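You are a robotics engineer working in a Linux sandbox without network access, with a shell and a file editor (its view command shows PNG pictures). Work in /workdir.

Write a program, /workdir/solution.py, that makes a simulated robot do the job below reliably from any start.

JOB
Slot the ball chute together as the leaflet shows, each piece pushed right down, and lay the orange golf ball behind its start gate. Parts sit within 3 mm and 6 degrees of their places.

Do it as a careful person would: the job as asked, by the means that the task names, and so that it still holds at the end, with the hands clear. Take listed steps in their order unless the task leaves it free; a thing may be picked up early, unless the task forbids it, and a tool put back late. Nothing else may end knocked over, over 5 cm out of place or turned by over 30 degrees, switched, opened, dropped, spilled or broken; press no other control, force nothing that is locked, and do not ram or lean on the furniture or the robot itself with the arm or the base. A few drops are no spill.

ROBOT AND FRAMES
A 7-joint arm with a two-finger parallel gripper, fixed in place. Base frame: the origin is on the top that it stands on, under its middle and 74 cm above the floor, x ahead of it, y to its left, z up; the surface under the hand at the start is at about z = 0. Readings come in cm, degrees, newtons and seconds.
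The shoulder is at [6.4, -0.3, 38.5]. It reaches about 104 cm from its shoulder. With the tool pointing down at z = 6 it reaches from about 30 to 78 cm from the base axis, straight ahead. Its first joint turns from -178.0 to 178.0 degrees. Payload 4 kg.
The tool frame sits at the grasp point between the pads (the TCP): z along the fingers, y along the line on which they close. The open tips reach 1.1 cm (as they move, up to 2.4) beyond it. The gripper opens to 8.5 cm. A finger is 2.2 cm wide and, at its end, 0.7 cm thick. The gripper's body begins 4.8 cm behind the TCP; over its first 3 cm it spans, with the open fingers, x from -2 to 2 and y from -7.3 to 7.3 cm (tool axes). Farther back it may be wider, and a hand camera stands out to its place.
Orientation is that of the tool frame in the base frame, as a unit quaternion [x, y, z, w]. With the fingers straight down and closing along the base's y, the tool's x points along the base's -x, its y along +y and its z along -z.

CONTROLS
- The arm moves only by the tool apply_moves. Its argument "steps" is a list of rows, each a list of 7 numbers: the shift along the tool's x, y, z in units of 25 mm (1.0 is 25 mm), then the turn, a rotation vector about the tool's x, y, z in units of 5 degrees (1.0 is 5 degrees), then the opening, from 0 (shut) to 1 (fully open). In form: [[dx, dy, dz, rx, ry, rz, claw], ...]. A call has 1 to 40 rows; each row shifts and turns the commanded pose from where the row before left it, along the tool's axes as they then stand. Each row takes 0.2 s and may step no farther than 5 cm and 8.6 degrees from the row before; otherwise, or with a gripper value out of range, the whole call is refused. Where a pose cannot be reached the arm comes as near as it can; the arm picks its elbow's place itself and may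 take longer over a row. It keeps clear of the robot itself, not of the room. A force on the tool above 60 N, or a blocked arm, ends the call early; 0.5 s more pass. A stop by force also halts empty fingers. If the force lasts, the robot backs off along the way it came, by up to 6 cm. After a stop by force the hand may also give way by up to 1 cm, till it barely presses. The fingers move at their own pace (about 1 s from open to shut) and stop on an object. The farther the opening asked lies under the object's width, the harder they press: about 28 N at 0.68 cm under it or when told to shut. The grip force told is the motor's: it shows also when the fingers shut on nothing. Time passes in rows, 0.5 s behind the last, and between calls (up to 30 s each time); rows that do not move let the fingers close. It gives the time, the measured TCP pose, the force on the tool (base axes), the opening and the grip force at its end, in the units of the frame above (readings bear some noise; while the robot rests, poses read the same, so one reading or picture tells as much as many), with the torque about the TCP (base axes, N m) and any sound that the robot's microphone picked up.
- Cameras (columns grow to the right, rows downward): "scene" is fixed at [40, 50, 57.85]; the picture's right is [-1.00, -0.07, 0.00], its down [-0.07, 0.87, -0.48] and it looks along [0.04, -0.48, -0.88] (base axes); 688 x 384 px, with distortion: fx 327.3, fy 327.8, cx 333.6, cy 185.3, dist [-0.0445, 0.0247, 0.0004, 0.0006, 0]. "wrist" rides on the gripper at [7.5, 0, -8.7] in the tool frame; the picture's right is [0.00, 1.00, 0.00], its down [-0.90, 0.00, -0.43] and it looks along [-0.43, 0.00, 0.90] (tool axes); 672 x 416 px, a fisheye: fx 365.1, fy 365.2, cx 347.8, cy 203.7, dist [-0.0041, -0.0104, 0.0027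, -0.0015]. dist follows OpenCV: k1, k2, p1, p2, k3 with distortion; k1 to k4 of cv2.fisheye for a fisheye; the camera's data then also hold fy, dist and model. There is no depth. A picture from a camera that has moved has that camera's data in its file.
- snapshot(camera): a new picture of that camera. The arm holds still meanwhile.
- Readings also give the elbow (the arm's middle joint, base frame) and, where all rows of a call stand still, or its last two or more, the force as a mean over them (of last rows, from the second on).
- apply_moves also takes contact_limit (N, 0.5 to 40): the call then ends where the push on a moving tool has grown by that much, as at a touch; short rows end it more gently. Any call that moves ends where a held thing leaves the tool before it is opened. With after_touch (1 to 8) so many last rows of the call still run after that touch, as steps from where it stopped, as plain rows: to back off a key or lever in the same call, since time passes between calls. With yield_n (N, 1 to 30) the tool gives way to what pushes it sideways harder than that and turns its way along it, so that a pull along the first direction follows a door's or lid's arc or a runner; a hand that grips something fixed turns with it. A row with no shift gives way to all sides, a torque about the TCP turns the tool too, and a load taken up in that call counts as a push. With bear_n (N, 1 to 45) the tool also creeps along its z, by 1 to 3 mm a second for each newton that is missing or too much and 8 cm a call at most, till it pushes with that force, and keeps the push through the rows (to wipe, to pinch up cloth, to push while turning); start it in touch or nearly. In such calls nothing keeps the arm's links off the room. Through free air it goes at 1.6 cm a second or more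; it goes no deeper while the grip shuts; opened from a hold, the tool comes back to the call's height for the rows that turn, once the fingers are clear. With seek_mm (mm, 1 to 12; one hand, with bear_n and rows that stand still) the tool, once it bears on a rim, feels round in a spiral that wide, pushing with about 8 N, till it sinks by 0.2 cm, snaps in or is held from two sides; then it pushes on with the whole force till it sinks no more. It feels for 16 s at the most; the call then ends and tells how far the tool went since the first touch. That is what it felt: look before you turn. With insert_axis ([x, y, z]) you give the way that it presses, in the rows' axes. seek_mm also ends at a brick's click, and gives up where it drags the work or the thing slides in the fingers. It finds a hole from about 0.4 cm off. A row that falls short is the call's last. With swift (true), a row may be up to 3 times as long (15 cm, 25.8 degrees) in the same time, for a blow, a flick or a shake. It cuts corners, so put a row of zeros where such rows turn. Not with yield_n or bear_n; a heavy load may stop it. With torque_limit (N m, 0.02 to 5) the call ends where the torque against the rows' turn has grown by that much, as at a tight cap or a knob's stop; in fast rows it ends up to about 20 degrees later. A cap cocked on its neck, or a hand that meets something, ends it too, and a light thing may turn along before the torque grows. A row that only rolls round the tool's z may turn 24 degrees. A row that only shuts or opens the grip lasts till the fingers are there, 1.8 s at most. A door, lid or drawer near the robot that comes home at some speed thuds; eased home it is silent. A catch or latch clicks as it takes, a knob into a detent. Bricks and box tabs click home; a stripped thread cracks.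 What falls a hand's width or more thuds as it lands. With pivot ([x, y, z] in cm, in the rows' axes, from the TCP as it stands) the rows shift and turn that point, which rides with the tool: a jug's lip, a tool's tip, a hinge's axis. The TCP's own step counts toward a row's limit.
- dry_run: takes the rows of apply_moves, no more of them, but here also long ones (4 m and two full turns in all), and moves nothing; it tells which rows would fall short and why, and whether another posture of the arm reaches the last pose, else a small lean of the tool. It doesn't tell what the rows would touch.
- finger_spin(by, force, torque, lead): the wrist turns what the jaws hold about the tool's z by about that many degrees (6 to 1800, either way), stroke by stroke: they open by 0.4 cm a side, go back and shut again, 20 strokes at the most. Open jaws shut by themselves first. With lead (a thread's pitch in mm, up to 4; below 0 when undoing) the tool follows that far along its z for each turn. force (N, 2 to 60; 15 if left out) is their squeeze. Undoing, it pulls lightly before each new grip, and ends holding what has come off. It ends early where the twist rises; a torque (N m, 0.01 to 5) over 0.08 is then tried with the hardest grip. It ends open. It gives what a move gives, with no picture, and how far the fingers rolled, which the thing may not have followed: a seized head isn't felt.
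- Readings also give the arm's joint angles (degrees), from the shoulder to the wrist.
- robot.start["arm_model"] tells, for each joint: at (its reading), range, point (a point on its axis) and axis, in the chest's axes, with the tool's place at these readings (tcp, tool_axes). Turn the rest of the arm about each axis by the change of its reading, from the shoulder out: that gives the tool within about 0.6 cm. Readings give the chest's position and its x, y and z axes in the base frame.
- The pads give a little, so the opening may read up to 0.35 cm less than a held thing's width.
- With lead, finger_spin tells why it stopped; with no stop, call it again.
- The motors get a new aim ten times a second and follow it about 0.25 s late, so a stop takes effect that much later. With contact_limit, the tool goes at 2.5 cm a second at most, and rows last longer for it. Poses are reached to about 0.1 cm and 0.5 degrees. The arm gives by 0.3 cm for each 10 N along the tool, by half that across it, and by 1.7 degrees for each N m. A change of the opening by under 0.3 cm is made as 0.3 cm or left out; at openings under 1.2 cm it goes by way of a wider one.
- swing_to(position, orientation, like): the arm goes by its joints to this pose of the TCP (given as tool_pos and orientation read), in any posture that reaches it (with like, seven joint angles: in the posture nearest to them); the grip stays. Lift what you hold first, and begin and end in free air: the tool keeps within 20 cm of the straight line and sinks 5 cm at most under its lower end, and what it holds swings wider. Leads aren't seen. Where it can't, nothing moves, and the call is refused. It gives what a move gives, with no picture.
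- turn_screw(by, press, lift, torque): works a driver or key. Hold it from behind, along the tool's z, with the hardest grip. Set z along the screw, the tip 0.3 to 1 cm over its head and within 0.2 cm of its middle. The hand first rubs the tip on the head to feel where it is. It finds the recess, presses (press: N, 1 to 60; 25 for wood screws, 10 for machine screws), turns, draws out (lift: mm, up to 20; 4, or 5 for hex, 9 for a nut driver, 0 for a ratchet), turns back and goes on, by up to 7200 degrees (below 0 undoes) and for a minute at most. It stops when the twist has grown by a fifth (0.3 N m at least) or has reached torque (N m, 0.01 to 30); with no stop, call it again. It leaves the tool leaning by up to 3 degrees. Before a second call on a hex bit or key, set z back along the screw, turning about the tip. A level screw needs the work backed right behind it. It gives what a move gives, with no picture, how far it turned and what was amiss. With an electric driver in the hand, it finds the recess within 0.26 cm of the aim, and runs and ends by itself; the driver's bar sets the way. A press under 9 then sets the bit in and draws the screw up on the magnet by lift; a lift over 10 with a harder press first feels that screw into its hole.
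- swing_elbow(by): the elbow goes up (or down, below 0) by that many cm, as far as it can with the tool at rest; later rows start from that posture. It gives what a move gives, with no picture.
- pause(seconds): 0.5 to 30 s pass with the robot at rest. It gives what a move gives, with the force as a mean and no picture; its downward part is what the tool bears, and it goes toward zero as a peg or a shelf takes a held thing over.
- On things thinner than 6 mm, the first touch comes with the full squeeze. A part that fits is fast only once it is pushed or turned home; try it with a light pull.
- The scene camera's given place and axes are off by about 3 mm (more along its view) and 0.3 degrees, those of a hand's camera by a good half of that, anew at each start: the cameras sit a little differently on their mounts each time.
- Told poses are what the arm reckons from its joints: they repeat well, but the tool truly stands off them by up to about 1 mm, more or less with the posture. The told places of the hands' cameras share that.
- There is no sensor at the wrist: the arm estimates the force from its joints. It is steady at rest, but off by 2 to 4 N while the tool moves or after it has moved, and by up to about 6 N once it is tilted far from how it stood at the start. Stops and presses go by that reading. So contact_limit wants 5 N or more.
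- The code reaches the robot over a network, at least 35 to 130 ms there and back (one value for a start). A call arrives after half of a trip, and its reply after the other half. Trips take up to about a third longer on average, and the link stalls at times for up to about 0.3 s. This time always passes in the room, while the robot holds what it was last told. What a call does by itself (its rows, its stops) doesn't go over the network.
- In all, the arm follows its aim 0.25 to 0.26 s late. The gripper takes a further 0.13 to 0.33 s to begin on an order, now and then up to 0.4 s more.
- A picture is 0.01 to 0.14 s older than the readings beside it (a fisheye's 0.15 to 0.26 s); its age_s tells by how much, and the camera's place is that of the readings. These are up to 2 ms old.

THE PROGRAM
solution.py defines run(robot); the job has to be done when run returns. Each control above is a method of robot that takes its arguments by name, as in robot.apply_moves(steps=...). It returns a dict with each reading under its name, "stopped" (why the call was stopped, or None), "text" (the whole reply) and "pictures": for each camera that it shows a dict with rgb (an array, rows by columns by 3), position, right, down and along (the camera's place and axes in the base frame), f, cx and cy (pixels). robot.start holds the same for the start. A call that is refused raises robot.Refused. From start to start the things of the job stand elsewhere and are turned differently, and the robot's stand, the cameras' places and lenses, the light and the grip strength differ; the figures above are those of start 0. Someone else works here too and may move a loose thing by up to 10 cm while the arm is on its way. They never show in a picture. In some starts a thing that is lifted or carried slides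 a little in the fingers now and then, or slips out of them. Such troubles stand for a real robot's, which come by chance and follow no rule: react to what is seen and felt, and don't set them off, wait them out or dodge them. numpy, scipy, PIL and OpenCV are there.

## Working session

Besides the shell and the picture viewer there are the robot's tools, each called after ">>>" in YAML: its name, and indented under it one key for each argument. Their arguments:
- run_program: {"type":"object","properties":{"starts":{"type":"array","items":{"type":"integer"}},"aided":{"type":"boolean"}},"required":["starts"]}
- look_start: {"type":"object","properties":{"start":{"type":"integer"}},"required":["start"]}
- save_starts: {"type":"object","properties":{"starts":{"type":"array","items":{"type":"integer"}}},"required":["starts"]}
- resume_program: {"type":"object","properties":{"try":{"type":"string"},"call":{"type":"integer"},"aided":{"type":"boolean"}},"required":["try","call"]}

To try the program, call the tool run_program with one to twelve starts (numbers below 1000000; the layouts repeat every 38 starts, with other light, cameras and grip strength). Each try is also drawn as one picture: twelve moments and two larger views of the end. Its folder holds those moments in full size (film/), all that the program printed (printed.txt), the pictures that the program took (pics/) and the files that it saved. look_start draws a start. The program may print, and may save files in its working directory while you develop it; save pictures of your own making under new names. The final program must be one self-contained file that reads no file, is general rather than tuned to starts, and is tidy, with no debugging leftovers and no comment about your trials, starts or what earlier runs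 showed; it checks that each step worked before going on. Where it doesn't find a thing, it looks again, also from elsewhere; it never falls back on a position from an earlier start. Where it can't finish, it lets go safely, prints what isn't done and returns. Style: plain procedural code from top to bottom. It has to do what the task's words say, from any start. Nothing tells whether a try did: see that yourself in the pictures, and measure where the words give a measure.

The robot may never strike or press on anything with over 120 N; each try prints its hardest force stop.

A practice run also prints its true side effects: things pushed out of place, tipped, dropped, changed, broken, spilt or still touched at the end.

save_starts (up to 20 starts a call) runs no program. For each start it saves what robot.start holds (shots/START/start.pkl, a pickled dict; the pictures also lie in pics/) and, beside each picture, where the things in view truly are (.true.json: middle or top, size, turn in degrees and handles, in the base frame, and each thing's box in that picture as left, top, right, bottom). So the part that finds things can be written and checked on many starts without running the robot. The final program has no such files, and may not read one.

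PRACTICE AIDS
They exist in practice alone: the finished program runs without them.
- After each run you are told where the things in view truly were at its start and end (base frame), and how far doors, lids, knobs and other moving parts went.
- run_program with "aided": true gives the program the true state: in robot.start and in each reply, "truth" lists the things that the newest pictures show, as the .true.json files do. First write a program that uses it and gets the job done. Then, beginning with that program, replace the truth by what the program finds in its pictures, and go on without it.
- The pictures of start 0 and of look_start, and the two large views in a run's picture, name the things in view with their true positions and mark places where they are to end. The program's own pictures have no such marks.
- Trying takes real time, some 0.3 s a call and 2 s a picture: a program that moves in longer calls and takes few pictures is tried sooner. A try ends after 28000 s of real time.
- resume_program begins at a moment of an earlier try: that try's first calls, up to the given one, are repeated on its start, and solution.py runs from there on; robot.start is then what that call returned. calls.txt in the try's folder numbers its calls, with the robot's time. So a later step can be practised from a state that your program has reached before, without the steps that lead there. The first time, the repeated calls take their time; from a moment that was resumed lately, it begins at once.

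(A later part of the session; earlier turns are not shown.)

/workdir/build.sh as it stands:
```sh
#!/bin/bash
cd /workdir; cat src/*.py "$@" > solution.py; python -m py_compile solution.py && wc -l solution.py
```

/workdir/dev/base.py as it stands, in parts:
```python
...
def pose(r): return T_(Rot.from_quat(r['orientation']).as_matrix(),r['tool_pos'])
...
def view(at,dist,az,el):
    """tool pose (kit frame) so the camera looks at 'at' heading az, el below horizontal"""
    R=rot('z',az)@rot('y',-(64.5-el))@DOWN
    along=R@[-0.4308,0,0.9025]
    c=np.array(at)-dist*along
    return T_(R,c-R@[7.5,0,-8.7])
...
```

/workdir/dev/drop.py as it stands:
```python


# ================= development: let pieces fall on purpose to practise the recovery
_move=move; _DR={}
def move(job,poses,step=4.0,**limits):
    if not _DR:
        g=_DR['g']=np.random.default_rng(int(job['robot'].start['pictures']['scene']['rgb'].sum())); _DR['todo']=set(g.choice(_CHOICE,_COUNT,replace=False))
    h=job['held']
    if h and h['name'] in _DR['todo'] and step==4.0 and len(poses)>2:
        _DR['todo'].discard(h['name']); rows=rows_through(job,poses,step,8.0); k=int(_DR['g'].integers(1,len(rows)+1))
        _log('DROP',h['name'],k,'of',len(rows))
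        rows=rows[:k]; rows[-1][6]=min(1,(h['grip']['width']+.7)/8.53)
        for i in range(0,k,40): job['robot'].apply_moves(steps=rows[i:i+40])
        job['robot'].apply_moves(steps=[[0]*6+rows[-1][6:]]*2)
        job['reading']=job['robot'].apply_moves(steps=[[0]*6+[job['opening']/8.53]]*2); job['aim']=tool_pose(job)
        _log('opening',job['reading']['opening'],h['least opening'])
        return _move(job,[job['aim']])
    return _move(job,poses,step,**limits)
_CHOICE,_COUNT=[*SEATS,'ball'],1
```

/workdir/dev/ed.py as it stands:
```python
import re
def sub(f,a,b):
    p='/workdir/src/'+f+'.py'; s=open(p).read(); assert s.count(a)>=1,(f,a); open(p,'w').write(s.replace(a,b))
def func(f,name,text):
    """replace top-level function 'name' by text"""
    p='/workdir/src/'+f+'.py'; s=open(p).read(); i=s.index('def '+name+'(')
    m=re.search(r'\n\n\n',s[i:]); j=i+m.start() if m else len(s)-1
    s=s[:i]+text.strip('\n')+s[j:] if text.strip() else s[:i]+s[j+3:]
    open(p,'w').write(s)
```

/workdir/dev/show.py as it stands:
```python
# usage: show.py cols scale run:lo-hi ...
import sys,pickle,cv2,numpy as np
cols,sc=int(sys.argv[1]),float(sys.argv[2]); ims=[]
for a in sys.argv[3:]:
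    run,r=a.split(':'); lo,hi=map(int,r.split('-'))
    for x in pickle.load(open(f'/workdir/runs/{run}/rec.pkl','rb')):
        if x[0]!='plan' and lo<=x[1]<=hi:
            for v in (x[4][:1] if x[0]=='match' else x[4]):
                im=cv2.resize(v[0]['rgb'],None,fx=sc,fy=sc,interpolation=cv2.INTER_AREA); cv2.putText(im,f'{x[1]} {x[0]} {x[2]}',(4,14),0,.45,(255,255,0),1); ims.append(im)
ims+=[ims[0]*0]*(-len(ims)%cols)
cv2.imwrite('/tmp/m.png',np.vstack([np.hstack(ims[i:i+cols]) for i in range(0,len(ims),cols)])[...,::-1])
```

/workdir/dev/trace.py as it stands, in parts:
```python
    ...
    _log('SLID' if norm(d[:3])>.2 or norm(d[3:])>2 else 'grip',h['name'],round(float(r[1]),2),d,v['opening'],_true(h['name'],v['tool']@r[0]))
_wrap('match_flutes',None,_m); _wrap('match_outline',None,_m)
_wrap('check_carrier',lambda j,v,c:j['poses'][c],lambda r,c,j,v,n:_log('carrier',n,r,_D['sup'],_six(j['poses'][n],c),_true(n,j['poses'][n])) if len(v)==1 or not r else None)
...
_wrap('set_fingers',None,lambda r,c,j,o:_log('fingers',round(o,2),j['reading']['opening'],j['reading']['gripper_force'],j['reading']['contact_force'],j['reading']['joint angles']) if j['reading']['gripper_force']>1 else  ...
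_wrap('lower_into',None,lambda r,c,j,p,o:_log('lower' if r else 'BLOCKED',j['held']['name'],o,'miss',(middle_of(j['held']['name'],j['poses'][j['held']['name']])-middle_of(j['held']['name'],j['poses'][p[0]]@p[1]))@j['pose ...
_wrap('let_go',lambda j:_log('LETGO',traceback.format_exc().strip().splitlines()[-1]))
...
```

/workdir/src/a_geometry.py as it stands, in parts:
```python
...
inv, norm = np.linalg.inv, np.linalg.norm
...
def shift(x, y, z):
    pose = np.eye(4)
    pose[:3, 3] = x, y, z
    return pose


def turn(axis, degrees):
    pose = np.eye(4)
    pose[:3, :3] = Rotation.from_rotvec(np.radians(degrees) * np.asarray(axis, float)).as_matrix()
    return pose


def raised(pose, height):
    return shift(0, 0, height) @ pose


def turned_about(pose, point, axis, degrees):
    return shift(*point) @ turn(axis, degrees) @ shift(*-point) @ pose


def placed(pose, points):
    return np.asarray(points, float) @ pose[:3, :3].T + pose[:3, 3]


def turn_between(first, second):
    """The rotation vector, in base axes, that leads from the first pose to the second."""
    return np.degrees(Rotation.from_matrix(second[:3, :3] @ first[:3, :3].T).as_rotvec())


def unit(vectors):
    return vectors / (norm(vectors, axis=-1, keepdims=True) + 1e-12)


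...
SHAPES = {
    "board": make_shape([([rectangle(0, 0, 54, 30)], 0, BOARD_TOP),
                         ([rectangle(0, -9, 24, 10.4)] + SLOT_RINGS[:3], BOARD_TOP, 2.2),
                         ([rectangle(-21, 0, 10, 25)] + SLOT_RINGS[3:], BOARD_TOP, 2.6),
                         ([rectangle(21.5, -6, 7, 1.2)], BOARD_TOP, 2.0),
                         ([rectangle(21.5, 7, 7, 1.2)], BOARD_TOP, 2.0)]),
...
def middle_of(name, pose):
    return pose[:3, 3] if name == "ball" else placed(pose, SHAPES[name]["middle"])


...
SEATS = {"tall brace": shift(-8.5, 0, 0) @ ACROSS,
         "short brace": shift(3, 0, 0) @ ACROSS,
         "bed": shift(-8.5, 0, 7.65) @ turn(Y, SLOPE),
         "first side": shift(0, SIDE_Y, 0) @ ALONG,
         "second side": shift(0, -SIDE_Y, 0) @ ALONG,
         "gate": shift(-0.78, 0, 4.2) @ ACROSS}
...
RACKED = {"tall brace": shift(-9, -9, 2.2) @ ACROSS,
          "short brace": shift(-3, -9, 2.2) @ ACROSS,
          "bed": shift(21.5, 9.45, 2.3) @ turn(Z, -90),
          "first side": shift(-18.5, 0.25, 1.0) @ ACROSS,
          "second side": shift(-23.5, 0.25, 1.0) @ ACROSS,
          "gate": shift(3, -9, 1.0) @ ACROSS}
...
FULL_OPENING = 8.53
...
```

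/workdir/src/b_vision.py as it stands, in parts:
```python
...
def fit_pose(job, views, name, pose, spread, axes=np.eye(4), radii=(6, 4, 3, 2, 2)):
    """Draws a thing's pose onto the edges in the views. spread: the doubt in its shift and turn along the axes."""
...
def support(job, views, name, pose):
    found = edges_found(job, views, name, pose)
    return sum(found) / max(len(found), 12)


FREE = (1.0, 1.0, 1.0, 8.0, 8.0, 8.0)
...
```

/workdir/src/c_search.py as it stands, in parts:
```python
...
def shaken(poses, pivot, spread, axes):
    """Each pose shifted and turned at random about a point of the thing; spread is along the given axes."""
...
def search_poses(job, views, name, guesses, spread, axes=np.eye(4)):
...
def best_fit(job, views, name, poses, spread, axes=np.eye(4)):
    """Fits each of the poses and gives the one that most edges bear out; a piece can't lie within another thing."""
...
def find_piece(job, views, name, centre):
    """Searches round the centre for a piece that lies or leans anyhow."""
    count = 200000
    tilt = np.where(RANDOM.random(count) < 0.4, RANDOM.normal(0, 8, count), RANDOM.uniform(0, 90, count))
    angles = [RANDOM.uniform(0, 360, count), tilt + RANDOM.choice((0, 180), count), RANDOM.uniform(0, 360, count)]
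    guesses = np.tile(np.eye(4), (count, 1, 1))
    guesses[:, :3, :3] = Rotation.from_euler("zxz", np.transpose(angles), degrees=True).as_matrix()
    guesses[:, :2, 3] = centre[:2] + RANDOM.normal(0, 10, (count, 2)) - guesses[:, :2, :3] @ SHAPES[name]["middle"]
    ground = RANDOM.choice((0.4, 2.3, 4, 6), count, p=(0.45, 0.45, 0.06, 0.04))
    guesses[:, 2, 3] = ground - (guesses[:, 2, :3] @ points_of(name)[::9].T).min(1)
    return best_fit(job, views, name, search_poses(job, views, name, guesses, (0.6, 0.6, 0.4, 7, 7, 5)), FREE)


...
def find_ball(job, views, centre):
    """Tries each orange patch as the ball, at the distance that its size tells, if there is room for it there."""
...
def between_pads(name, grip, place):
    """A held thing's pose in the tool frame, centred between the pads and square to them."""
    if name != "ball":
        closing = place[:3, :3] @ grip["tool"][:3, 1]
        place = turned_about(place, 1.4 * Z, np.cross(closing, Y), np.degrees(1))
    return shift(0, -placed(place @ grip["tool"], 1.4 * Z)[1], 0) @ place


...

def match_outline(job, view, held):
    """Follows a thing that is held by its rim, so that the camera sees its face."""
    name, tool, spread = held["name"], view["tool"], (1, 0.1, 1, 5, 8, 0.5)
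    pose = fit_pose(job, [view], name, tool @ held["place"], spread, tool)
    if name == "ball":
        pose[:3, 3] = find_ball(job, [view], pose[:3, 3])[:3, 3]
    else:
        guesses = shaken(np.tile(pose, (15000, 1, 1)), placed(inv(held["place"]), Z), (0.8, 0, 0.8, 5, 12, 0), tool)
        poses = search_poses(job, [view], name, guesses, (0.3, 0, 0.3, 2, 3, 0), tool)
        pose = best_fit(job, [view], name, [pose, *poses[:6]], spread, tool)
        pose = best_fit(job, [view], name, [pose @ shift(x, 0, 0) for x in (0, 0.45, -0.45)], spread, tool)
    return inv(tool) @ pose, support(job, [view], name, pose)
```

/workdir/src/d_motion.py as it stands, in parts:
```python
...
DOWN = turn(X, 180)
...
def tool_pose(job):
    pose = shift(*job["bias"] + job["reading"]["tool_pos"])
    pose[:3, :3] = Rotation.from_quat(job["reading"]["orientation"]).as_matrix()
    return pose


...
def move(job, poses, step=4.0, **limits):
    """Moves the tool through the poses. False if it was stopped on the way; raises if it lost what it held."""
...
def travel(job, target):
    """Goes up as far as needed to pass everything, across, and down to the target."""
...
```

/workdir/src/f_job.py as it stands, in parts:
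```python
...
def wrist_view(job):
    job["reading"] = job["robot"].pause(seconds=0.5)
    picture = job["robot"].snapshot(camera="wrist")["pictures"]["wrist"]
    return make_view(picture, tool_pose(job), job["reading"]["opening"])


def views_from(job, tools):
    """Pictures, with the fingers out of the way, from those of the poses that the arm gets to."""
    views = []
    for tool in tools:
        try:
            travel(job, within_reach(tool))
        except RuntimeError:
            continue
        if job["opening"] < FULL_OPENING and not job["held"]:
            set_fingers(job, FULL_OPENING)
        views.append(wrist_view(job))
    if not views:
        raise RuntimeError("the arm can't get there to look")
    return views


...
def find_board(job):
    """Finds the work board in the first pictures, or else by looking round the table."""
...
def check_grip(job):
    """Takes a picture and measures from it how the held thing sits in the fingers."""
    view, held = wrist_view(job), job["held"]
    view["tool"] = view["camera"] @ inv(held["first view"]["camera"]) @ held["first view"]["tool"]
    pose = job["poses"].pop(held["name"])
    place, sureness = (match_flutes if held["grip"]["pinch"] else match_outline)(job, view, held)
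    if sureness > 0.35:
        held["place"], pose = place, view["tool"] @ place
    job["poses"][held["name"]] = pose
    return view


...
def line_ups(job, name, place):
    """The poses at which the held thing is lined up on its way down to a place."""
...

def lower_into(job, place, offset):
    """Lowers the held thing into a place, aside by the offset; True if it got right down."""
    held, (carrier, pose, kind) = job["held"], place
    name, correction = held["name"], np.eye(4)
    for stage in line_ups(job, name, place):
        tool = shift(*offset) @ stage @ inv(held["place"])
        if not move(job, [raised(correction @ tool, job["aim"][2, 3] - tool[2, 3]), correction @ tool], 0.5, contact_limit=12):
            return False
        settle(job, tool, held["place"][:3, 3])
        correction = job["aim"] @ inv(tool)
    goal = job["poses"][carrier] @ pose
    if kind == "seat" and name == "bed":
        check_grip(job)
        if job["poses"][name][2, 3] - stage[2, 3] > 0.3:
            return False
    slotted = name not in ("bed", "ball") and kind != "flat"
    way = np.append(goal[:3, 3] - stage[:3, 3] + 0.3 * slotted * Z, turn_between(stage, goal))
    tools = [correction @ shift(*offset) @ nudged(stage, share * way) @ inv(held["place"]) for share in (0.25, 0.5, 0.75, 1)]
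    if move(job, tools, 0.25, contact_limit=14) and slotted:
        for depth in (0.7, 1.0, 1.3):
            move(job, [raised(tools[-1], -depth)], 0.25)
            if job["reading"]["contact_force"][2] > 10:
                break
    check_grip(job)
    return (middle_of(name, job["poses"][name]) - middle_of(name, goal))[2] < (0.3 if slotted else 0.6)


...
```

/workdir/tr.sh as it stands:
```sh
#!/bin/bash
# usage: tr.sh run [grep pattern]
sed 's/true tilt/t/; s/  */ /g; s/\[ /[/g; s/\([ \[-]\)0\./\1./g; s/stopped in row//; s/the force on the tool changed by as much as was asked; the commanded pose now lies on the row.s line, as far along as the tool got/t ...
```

```bash
cd /workdir && for r in 020_start66 020_start38; do ./tr.sh $r 'settle|lower|BLOCK|SLID|inspect bed.*SEAT' 170 | cut -d' ' -f3- ; echo; done
```

```text
58 settle 6 1,-10,-12 5,-1,-1 -6,2,-12 7,1,4 -4,6,-9 0,-7,1 4,2,0 rot [-.16 .09 -.13]
74 settle 4 -5,-8,-12 0,3,-11 0,3,-11 4,0,2 2,0,0 rot [.16 .00 .08]
79 lower tall brace [.00 -.00 .00] miss [.03 -.00 -.02] [-2.4, -2.9, 14.0]
118 settle 6 8,2,-13 -5,-6,-2 2,6,-3 2,5,-2 -6,-7,-2 2,5,-2 7,-8,-2 rot [.17 .41 .19]
settle 6 0,-4,-9 -1,-4,-13 7,6,-2 -10,-1,-1 -3,-1,-5 5,-2,-5 7,-4,0 rot [.15 .13 .08]
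lower short brace [.00 -.00 .00] miss [.02 -.04 -.11] [-2.8, -2.6, 10.8]
settle 2 -1,-4,-13 2,9,-8 -1,-2,-4 rot [.11 .06 -.33]
settle 6 1,-11,-21 -8,5,-13 8,-2,-10 -5,5,1 -6,4,-2 -1,-9,-3 4,1,-3 rot [.18 .13 -.09]
settle 6 4,0,0 3,1,-3 3,1,-2 3,1,-2 3,1,-2 -15,-4,-1 1,1,-1 rot [.25 -.02 -.10]
lower bed [.00 .00 .00] miss [-.01 -.08 -.01] [-.7, -1.7, 3.5]
inspect bed True .93 moved [.01 .06 -.07 .15 -.40 -.23] SEAT [-.01 -.06 -.02] [.41 -.25 -.62] ERR [-.06 -.07 -.10] t 20 yaw 45.0
settle 2 -1,-9,-18 -2,-10,-3 0,-1,-6 rot [.05 .15 -.38]
settle 4 -1,-1,-17 -4,-1,-9 -4,-1,-10 -4,-1,-10 0,0,2 rot [.19 .31 -.33]
settle 6 8,3,3 -11,-6,-5 7,1,-1 -7,6,-4 7,1,0 0,-8,-2 6,3,2 rot [.25 .16 -.34]
lower first side [.00 .00 -.00] miss [.01 -.04 .02] [-2.7, -2.9, 11.6]
settle 6 -2,-12,-20 -7,0,-8 4,-6,-4 -7,-1,-9 8,3,-5 -9,-2,2 1,4,-1 rot [.20 .02 -.06]
settle 3 -8,-4,-10 -5,6,-9 -2,-4,-12 1,-1,3 rot [.26 -.10 -.11]
settle 6 4,-3,1 3,-3,-3 -8,2,-2 10,7,0 6,-5,1 -3,-1,3 -3,-1,2 rot [.26 -.10 -.11]
lower second side [.00 .00 -.00] miss [.05 -.01 .02] [-1.2, -2.5, 11.8]
settle 6 -4,-1,-2 -1,-2,-4 -1,-2,-4 2,8,-3 -1,-4,-4 0,-2,-4 3,9,7 rot [.14 .12 -.13]
settle 6 4,1,-3 1,3,-7 -4,-5,-7 -3,-4,-6 1,2,-5 3,3,5 -3,-7,4 rot [.07 .09 -.10]
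settle 6 -6,-5,9 0,7,-5 -3,-4,-5 0,5,0 -5,-3,-2 2,-2,-2 3,-5,3 rot [-.08 .15 -.10]
lower gate [.00 -.00 .00] miss [.04 .03 -.09] [-1.7, -2.6, 12.6]
settle 6 1,-5,2 -1,-6,-2 5,6,-2 -10,-3,-2 4,3,-3 3,1,-3 -3,-8,-2 rot [.16 .16 -.07]
settle 6 -5,-8,-5 -3,3,-6 -6,2,-6 4,-2,3 3,-2,3 4,-1,3 -8,6,-7 rot [.12 .03 -.33]
lower ball [-.00 .00 .00] miss [.10 -.02 .03] [.1, -1.2, 2.5]

54 settle 6 -2,-5,0 4,4,-1 3,3,-1 -2,-5,2 -2,-5,2 3,12,0 -5,2,-1 rot [.19 -.22 .08]
70 settle 6 0,7,1 -1,6,-2 2,-11,-3 -2,6,-3 -2,5,-2 1,-10,-1 -2,7,-5 rot [-.14 .06 -.31]
75 lower tall brace [.00 -.00 .00] miss [.08 -.03 -.08] [-2.8, -1.2, 14.6]
settle 6 -3,6,-2 -1,4,-3 8,-3,-4 -3,4,-4 -9,-4,-3 8,-4,-3 -3,4,7 rot [.02 -.13 -.28]
settle 6 -2,4,1 -4,3,-4 -4,3,-4 7,-4,-5 6,-3,-4 0,6,-3 0,3,8 rot [-.07 .10 -.38]
lower short brace [.00 -.00 .00] miss [.06 -.07 -.13] [-2.6, -1.9, 13.9]
settle 6 2,12,-9 1,-3,-8 2,-2,1 3,-1,0 -4,7,0 5,-1,1 5,1,-2 rot [-.03 -.14 -.12]
SLID bed .94 [.00 .00 .08 -.13 -3.47 .10] 4.49 ERR [.08 .03 -.14] t 3 yaw 45.0
settle 6 8,5,-10 -9,0,-6 1,-7,-6 10,0,-4 -4,0,5 -2,4,1 -2,4,1 rot [.03 -.09 -.03]
settle 6 1,4,-2 3,4,-1 -4,-4,-3 2,3,3 0,3,1 -5,-5,1 0,5,2 rot [.03 -.09 -.03]
lower bed [.00 .00 .00] miss [-.04 -.10 .12] [-.3, -.8, 1.6]
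inspect bed True .9 moved [.00 .06 -.13 .76 -.09 -.01] SEAT [-.08 -.04 .01] [.98 -.21 -.38] ERR [.03 .08 -.08] t 20 yaw 45.0
settle 1 1,12,-7 0,2,-7 rot [-.11 -.06 -.18]
settle 6 7,11,-12 0,4,-9 1,6,-6 -9,-4,-5 3,2,-1 4,1,-1 5,0,1 rot [.22 -.04 -.13]
settle 0 -2,0,-3 rot [.22 -.04 -.13]
lower first side [.00 .00 -.00] miss [.08 -.04 .01] [-3.1, -.3, 16.3]
settle 6 4,14,-5 -4,8,-5 5,-2,-4 4,-1,-4 -2,4,6 1,2,1 3,-11,2 rot [.34 -.18 .11]
settle 6 6,22,-1 -6,2,-2 0,-2,1 -1,-4,1 10,5,2 -6,0,-10 -1,2,-1 rot [-.02 .00 .08]
settle 0 1,1,2 rot [.08 -.04 .06]
lower second side [.00 .00 -.00] miss [-.03 -.09 -.01] [-4.2, -.2, 15.8]
settle 4 0,15,4 8,8,3 3,1,1 5,1,2 -1,-1,-4 rot [-.06 -.06 .05]
settle 6 4,22,2 4,8,0 -4,1,-1 -1,2,1 -1,2,0 11,-4,4 -2,1,-1 rot [-.09 -.09 .15]
settle 6 -4,4,1 5,-4,-1 -5,6,-3 -3,4,-2 4,-3,-3 3,-2,-3 -7,-6,1 rot [-.09 -.09 .15]
BLOCKED gate [.00 -.00 .00] miss [.17 -.12 .87] [-6.1, -2.2, 24.1]
settle 5 0,21,4 2,5,-2 3,6,-3 -4,-2,-7 5,7,10 -2,0,-1 rot [-.09 -.09 .14]
settle 6 1,-3,6 1,-5,1 1,-5,1 -6,3,1 -6,2,1 9,5,1 1,-4,1 rot [-.09 -.09 .14]
lower gate [.00 -.00 .00] miss [.05 .00 -.13] [-1.5, -1.6, 11.9]
settle 6 5,16,9 -6,8,4 6,3,-4 6,2,-2 -7,0,-2 -6,0,-1 1,-6,-4 rot [-.08 -.08 .06]
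SLID ball 1.0 [-.06 .05 -.44 -.00 -.00 -.00] 4.24 ERR [-.07 -.04 -.23] t 20 yaw 92.0
settle 6 3,28,10 2,7,1 2,4,4 1,4,4 -8,-4,-4 11,-4,-2 -6,-3,-2 rot [.11 -.15 .12]
SLID ball .68 [-.82 -.03 .70 -.00 .00 -.00] 4.24 ERR [-1.00 -.03 -.51] t 20 yaw 92.0
lower ball [-.00 .00 .00] miss [-1.03 .01 -.36] [.2, .5, 2.8]
```

```bash
cd /workdir && cat > dev/exp.py <<'EOF'


import pickle
def run(robot):
    job = {"robot": robot, "reading": robot.start, "opening": FULL_OPENING, "mount": np.eye(4), "bias": np.zeros(3),
           "poses": {}, "done": [], "failed": [], "held": None}
    job["aim"] = tool_pose(job)
    g=np.random.default_rng(1); out=[]
    find_board(job); b=job["poses"]["board"]
    travel(job,b@shift(0,5,30)@turn(Z,0)@DOWN)
    for rep in range(10):
        for gain in (0,.2,.4,.7):
            t=b@shift(g.uniform(-9,3),g.uniform(2,8),g.uniform(15,18))@turn(Z,-90*(rep>4))@DOWN
            move(job,[shift(1.4,1.4,3)@t]); move(job,[raised(t,3),t],.5,contact_limit=12)
            e=[];c=[]
            for k in range(9):
                m=t[:3,3]-tool_pose(job)[:3,3]; e.append(m); c.append(job["aim"][:3,3]-t[:3,3])
                if k<8: move(job,[shift(*gain*m)@job["aim"]])
            for k in range(3):
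                t=raised(t,-.5); move(job,[raised(job["aim"],-.5)],.25,contact_limit=14); e.append(t[:3,3]-tool_pose(job)[:3,3]); c.append(job["aim"][:3,3]-t[:3,3])
            out.append((gain,np.array(e),np.array(c)))
    pickle.dump(out,open('exp.pkl','wb'))
EOF
./build.sh dev/exp.py
```

```text
1340 solution.py
```

>>> run_program:
  starts: [66,67]
  aided: true

```text
start 66: the program ran to its end; ended at 525 s after 523 calls; force stops 0; side effects: none; picture: runs/021_start66/film.png
truly, at the start (base frame, cm): tall brace middle [54.4, 12.0, 6.8], turned 135.0 degrees; short brace middle [58.7, 16.3, 3.2], turned 135.0 degrees; chute bed middle [69.7, 39.9, 2.3], turned -45.0 degrees; chute side middle [37.8, 8.1, 6.3], turned -45.0 degrees; chute side middle [41.4, 11.7, 6.3], turned -45.0 degrees; start gate middle [62.9, 20.5, 3.9], turned 135.0 degrees; orange golf ball middle [67.2, 24.7, 4.0], turned 45.0 degrees; chute work board middle [54.5, 24.7, 1.3], turned 45.0 degrees; chute base middle [50.6, 28.6, 1.5], turned 45.0 degrees; green long-sleeved shirt middle [26.0, -5.0, 2.6], its own corners (two of the hem, then the upper outer ends) [[29.7, -7.8, 0.3], [26.9, -11.3, 0.1], [19.9, -7.5, 1.6], [23.0, 3.2, 0.4]], the middle of its top edge [16.7, -9.5, 0.2], 17% lying open
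truly, at the end (base frame, cm): tall brace middle [54.4, 12.0, 6.8], turned 135.0 degrees; short brace middle [58.7, 16.3, 3.2], turned 135.0 degrees; chute bed middle [69.7, 39.9, 2.3], turned -45.0 degrees; chute side middle [37.8, 8.1, 6.3], turned -45.0 degrees; chute side middle [41.4, 11.7, 6.3], turned -45.0 degrees; start gate middle [62.9, 20.5, 3.9], turned 135.0 degrees; orange golf ball middle [67.2, 24.7, 4.0], turned 45.0 degrees; chute base middle [50.6, 28.6, 1.5], turned 45.0 degrees; chute work board middle [54.5, 24.7, 1.3], turned 45.0 degrees; ball chute leaflet middle [32.4, 42.9, 13.3], turned 49.0 degrees; green long-sleeved shirt middle [26.0, -5.0, 2.6], its own corners (two of the hem, then the upper outer ends) [[29.7, -7.8, 0.3], [26.9, -11.3, 0.1], [19.9, -7.5, 1.6], [23.0, 3.2, 0.4]], the middle of its top edge [16.7, -9.5, 0.2], 17% lying open

start 67: the program ran to its end; ended at 511 s after 523 calls; force stops 0; side effects: none; picture: runs/021_start67/film.png
truly, at the start (base frame, cm): tall brace middle [40.0, 32.0, 6.8], turned -180.0 degrees; short brace middle [40.0, 38.0, 3.2], turned 180.0 degrees; chute bed middle [31.0, 62.5, 2.3], turned 0.0 degrees; chute side middle [31.0, 17.5, 6.3], turned 0.0 degrees; chute side middle [31.0, 22.5, 6.3], turned 0.0 degrees; start gate middle [40.0, 44.0, 3.9], turned 180.0 degrees; orange golf ball middle [40.0, 50.0, 4.0], turned 90.0 degrees; chute work board middle [31.0, 41.0, 1.3], turned 90.0 degrees; chute base middle [25.5, 41.0, 1.5], turned 90.0 degrees; green long-sleeved shirt middle [31.9, -0.1, 2.6], its own corners (two of the hem, then the upper outer ends) [[36.5, 0.5, 0.3], [37.0, -3.9, 0.1], [29.4, -6.2, 1.6], [24.0, 3.5, 0.4]], the middle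 of its top edge [28.6, -9.9, 0.2], 17% lying open; ball chute leaflet middle [1.8, 45.5, 13.3], turned 91.0 degrees
truly, at the end (base frame, cm): tall brace middle [40.0, 32.0, 6.8], turned -180.0 degrees; short brace middle [40.0, 38.0, 3.2], turned 180.0 degrees; chute bed middle [31.0, 62.5, 2.3], turned 0.0 degrees; chute side middle [31.0, 17.5, 6.3], turned 0.0 degrees; chute side middle [31.0, 22.5, 6.3], turned 0.0 degrees; start gate middle [40.0, 44.0, 3.9], turned 180.0 degrees; orange golf ball middle [40.0, 50.0, 4.0], turned 90.0 degrees; chute base middle [25.5, 41.0, 1.5], turned 90.0 degrees; chute work board middle [31.0, 41.0, 1.3], turned 90.0 degrees; ball chute leaflet middle [1.8, 45.5, 13.3], turned 91.0 degrees; green long-sleeved shirt middle [31.9, -0.1, 2.6], its own corners (two of the hem, then the upper outer ends) [[36.5, 0.5, 0.3], [37.0, -3.9, 0.1], [29.4, -6.2, 1.6], [24.0, 3.5, 0.4]], the middle of its top edge [28.6, -9.9, 0.2], 17% lying open
```

```bash
cd /workdir && python - <<'EOF'
import pickle,numpy as np
np.set_printoptions(suppress=True,precision=1,linewidth=200)
for s in (66,67):
    o=pickle.load(open(f'runs/021_start{s}/exp.pkl','rb'))
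    for g in (0,.2,.4,.7):
        e=np.array([x[1] for x in o if x[0]==g])*100;c=np.array([x[2] for x in o if x[0]==g])*100
        print(s,g,'rms xy',np.sqrt((e[...,:2]**2).sum(-1).mean(0)),'corr',np.sqrt((c[:,-1,:2]**2).sum(-1).mean()).round(1),'mean',e[:,0].mean(0),e[:,8].mean(0),e[:,-1].mean(0))
    for x in [x for x in o if x[0]==0][:4]: print(' '.join('%d,%d,%d'%tuple(np.round(100*v)) for v in x[1]))
EOF
```

```text
66 0 rms xy [39.3 40.1 40.3 40.3 40.3 40.2 40.3 40.3 40.3 41.7 41.5 41.5] corr 0.0 mean [-27.3 -16.9  -0.8] [-28.4 -17.2  -3.3] [-30.  -17.2  -3.2]
66 0.2 rms xy [41.7 35.6 27.6 23.7 19.1 16.  11.5  9.5  9.4  8.   9.7  8. ] corr 36.2 mean [-29.3 -18.2  -0.9] [-5.5 -2.9  0.2] [-5.3 -3.4 -0.3]
66 0.4 rms xy [43.9 26.3 16.9 12.1  8.4  7.1  6.6  5.8  5.4  6.4  5.9  5.4] corr 45.0 mean [-32.8 -18.6  -2. ] [-0.5 -0.2  1. ] [ 3.1 -2.3 -1.1]
66 0.7 rms xy [45.6 16.4  6.6  6.7  4.9  5.   7.7  6.   5.2  4.3  5.4  4.5] corr 46.8 mean [-33.7 -20.1  -1.4] [0.3 1.1 1.8] [ 0.4 -0.1  1.8]
2,-3,1 2,-3,1 2,-3,1 2,-3,1 2,-3,1 2,-3,1 2,-3,1 2,-3,1 2,-3,1 0,0,2 3,1,2 -1,1,-2
-5,-4,1 -7,-4,-4 -6,-4,-3 -6,-4,-3 -7,-4,-3 -7,-4,-3 -7,-4,-3 -6,-4,-3 -6,-4,-3 -3,-4,-1 0,-3,4 -3,-4,-1
-11,-11,0 -11,-9,1 -11,-10,0 -11,-10,0 -11,-10,0 -11,-10,0 -11,-10,0 -11,-10,0 -11,-10,0 -12,-9,-4 -8,-8,-2 -11,-9,0
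-14,-5,-2 -15,-6,-4 -15,-6,-4 -15,-6,-3 -15,-6,-3 -15,-6,-3 -15,-6,-3 -15,-6,-3 -15,-6,-3 -19,-9,0 -17,-6,-4 -18,-16,-2
67 0 rms xy [8.  7.6 7.5 7.6 7.5 7.6 7.5 7.4 7.6 6.9 8.  7.2] corr 0.0 mean [2.7 2.4 1.2] [ 2.6  1.  -2.1] [3.4 2.8 1.1]
67 0.2 rms xy [8.5 6.5 5.6 4.7 4.  4.8 3.3 3.5 3.6 4.  3.6 3.7] corr 4.2 mean [2.3 4.2 1.4] [ 1.4 -1.2 -0.4] [ 1.3 -1.3  1. ]
67 0.4 rms xy [7.2 4.9 4.4 6.  6.6 5.7 7.  4.5 5.3 5.2 4.  5.6] corr 6.1 mean [2.9 0.7 0.3] [-1.2  1.8  1. ] [ 0.7 -0.1  2.1]
67 0.7 rms xy [8.  6.  5.6 4.8 6.4 5.5 5.8 4.6 5.6 5.9 7.4 6.4] corr 7.4 mean [ 2.2  2.3 -0.4] [ 1.8  0.2 -0.7] [ 2.   0.6 -0.4]
5,8,4 6,8,4 5,8,4 6,8,4 5,8,4 5,8,4 5,8,4 5,8,4 5,8,4 2,6,1 -1,8,1 2,8,2
-1,3,3 -1,1,-2 -1,1,-2 -1,1,-2 -1,1,-2 -1,1,-2 -1,1,-2 -1,1,-2 -1,1,-2 4,11,0 5,8,-4 6,9,-3
4,7,5 3,6,-1 3,6,-1 4,6,0 3,6,0 4,6,0 3,6,0 3,6,0 4,6,0 5,7,-2 4,6,-4 3,4,2
6,3,4 5,2,1 5,2,2 5,2,2 5,2,2 5,2,2 5,2,2 5,2,2 5,2,2 8,3,2 7,2,2 2,1,6
```

```bash
cd /workdir && python - <<'EOF'
import sys; sys.path.insert(0,'dev')
from ed import *
func('b_vision','nudged','')
sub('a_geometry','''def unit(vectors):''','''def step_between(first, second):
    return np.append(second[:3, 3] - first[:3, 3], turn_between(first, second))


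def nudged(pose, step):
    """The pose after a step: a shift and a rotation vector, both in base axes."""
    return shift(*step[:3]) @ turned_about(pose, pose[:3, 3], step[3:], 1)


def unit(vectors):''')
func('d_motion','settle','''
def trust_reading(job, share):
    """Draws the reckoned aim, which drifts as the rows add up, toward the measured pose. For free air only."""
    job["aim"] = nudged(job["aim"], share * step_between(job["aim"], tool_pose(job)))


def settle(job, target, point):
    """Aims at the target anew until a point that rides with the tool is at its place; the height matters less."""
    for tolerance in np.linspace(0.02, 0.05, 7):
        miss = norm((placed(target, point) - placed(tool_pose(job), point)) * (1, 1, 0.3))
        if miss < tolerance or norm(tool_pose(job) - target) > 0.8:
            break
        trust_reading(job, np.clip(4 * miss, 0.2, 0.8))
        move(job, [target])
''')
sub('f_job','''        views.append(wrist_view(job))
''','''        views.append(wrist_view(job))
        trust_reading(job, 0.2)
''')
func('f_job','lower_into','''
def lower_into(job, place, offset):
    """Lowers the held thing into a place, aside by the offset; True if it got right down."""
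    held, (carrier, pose, kind) = job["held"], place
    name, goal = held["name"], job["poses"][carrier] @ pose
    for stage in line_ups(job, name, place):
        tool = shift(*offset) @ stage @ inv(held["place"])
        if not move(job, [raised(tool, job["aim"][2, 3] - tool[2, 3]), tool], 0.5, contact_limit=12):
            return False
        settle(job, tool, held["place"][:3, 3])
    if kind == "seat" and name == "bed":
        check_grip(job)
        if job["poses"][name][2, 3] - stage[2, 3] > 0.35:
            return False
    slotted = name not in ("bed", "ball") and kind != "flat"
    way = step_between(stage, raised(goal, 0.3 * slotted))
    tools = [shift(*offset) @ nudged(stage, share * way) @ inv(held["place"]) for share in (0.25, 0.5, 0.75, 1)]
    if move(job, tools, 0.25, contact_limit=14) and slotted:
        for depth in (0.7, 1.0, 1.3):
            move(job, [raised(tools[-1], -depth)], 0.25)
            if job["reading"]["contact_force"][2] > 10:
                break
    check_grip(job)
    return (middle_of(name, job["poses"][name]) - middle_of(name, goal))[2] < (0.3 if slotted else 0.6)
''')
EOF
./build.sh dev/trace.py; ./tr.sh 020_start38 'ball' 170; python dev/show.py 3 0.8 020_start38:425-447
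```

```text
1411 solution.py
416 459 inspect ball True .97 moved [.00 -.08 -.00 -.00 .00 45.05] ERR [-.04 .05 -.17] t 0 yaw 45.0
416 459 PLAN ball span [.00 .00 1.45 166.30 -68.88 -.00] seat [-3.55 .00 9.16 7.85 18.96 44.53] wrist [63.69 52.80 -16.10] [56.78 65.90 13.22] 2s
431 477 grip ball .88 [.05 .02 -.09 .00 .00 .00] 4.24 ERR [-.01 .06 -.15] t 2 yaw 45.0
435 481 SLID ball 1.0 [-.06 .05 -.44 -.00 -.00 -.00] 4.24 ERR [-.07 -.04 -.23] t 20 yaw 92.0
445 493 SLID ball .68 [-.82 -.03 .70 -.00 .00 -.00] 4.24 ERR [-1.00 -.03 -.51] t 20 yaw 92.0
445 493 lower ball [-.00 .00 .00] miss [-1.03 .01 -.36] [.2, .5, 2.8]
461 510 inspect ball True .94 moved [1.22 -1.16 -.07 -8.06 -18.72 -44.73] SEAT [.18 .06 -.14] [-.00 -.00 -.06] ERR [.06 .09 -.14] t 34 yaw 96.0
```

View /tmp/m.png

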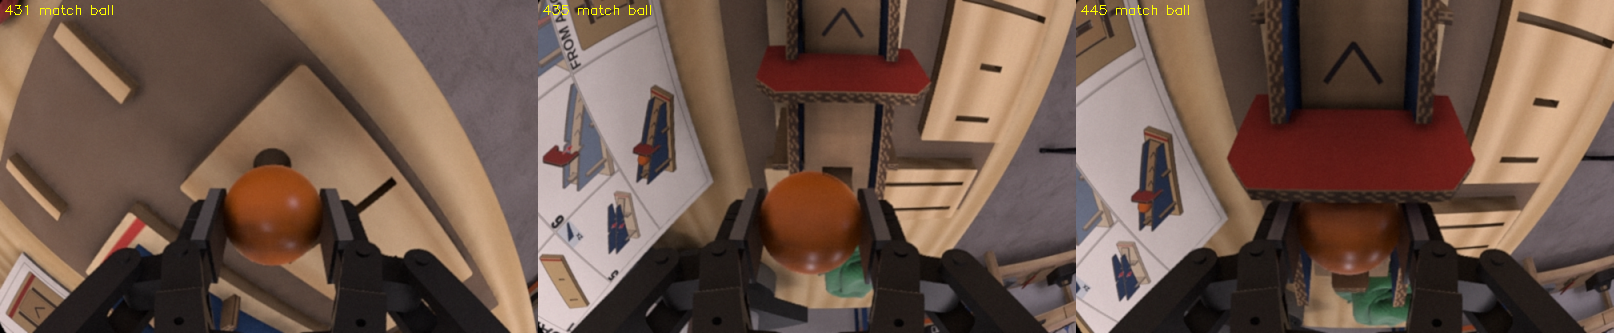

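```bash
cd /workdir && python - <<'EOF'
import sys; sys.path.insert(0,'dev')
from ed import *
func('c_search','match_outline','''
def match_outline(job, view, held):
    """Follows a piece that is held by its rim, so that the camera sees its face."""
    name, tool, spread = held["name"], view["tool"], (1, 0.1, 1, 5, 8, 0.5)
    pose = fit_pose(job, [view], name, tool @ held["place"], spread, tool)
    guesses = shaken(np.tile(pose, (15000, 1, 1)), placed(inv(held["place"]), Z), (0.8, 0, 0.8, 5, 12, 0), tool)
    poses = search_poses(job, [view], name, guesses, (0.3, 0, 0.3, 2, 3, 0), tool)
    pose = best_fit(job, [view], name, [pose, *poses[:6]], spread, tool)
    pose = best_fit(job, [view], name, [pose @ shift(x, 0, 0) for x in (0, 0.45, -0.45)], spread, tool)
    return inv(tool) @ pose, support(job, [view], name, pose)


def match_ball(job, view, held):
    """Follows the held ball. A slide toward the palm is left out, lest the fingers go down between the sides."""
    pose, place = find_ball(job, [view], placed(view["tool"], held["place"][:3, 3])), held["place"].copy()
    x, y, z = placed(inv(view["tool"]), pose[:3, 3])
    place[:3, 3] = x, y, max(z, held["first place"][2, 3])
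    return place, support(job, [view], "ball", pose)
''')
sub('f_job','''    place, sureness = (match_flutes if held["grip"]["pinch"] else match_outline)(job, view, held)
''','''    match = match_ball if held["name"] == "ball" else match_flutes if held["grip"]["pinch"] else match_outline
    place, sureness = match(job, view, held)
''')
sub('f_job','''                break
    check_grip(job)
''','''                break
    if name != "ball":
        check_grip(job)
''')
sub('c_search','''    return best_fit(job, views, name, search_poses(job, views, name, guesses, (0.6, 0.6, 0.4, 7, 7, 5)), FREE)''',
'''    slotted = [raised(job["poses"]["base"] @ SEATS[name], 1), raised(job["poses"]["board"] @ RACKED[name], 1)]
    guesses[:30000] = shaken(np.repeat(slotted, 15000, 0), SHAPES[name]["middle"], (1.2, 1.2, 1.2, 15, 15, 15), np.eye(4))
    return best_fit(job, views, name, search_poses(job, views, name, guesses, (0.6, 0.6, 0.4, 7, 7, 5)), FREE)''')
EOF
./build.sh dev/trace.py; grep -il -E "slipped|left the tool|thud|drop" runs/0{0,10,11,12,13,14,15,16,17,19,20}*/{printed,trace}.txt 2>/dev/null; ls runs | wc -l
```

```text
1420 solution.py
runs/010_start12/printed.txt
runs/010_start20/printed.txt
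runs/010_start21/printed.txt
77
```

```bash
cd /workdir && for s in 12 20 21; do echo == $s; grep -i -B5 -A1 -E "slipped|left the tool|thud|drop" runs/010_start$s/printed.txt | head -9 | cut -c1-190; done
```

```text
== 12
(2, 'chute bed') l24 stopped in row 4: the held thing left the tool; the commanded pose is now the measured one
{'stopped in row 4': 'the held thing left the tool; the commanded pose is now the measured one'}
== 20
(1, 'short brace') over stopped in row 4: the held thing left the tool; the commanded pose is now the measured one
{'heard': 'thud', 'stopped in row 4': 'the held thing left the tool; the commanded pose is now the measured one'}
== 21
{'stops so far': 1}
{'stops so far': 1}
{'stops so far': 1}
{'stops so far': 1}
{'stops so far': 1}
(2, 'chute bed') h-0.10 stopped in row 9: the held thing left the tool; the commanded pose is now the measured one
{'stops so far': 1, 'stopped in row 9': 'the held thing left the tool; the commanded pose is now the measured one'}
{'stops so far': 1}
```

```bash
cd /workdir && ./build.sh dev/trace.py dev/drop.py
```

```text
1439 solution.py
```

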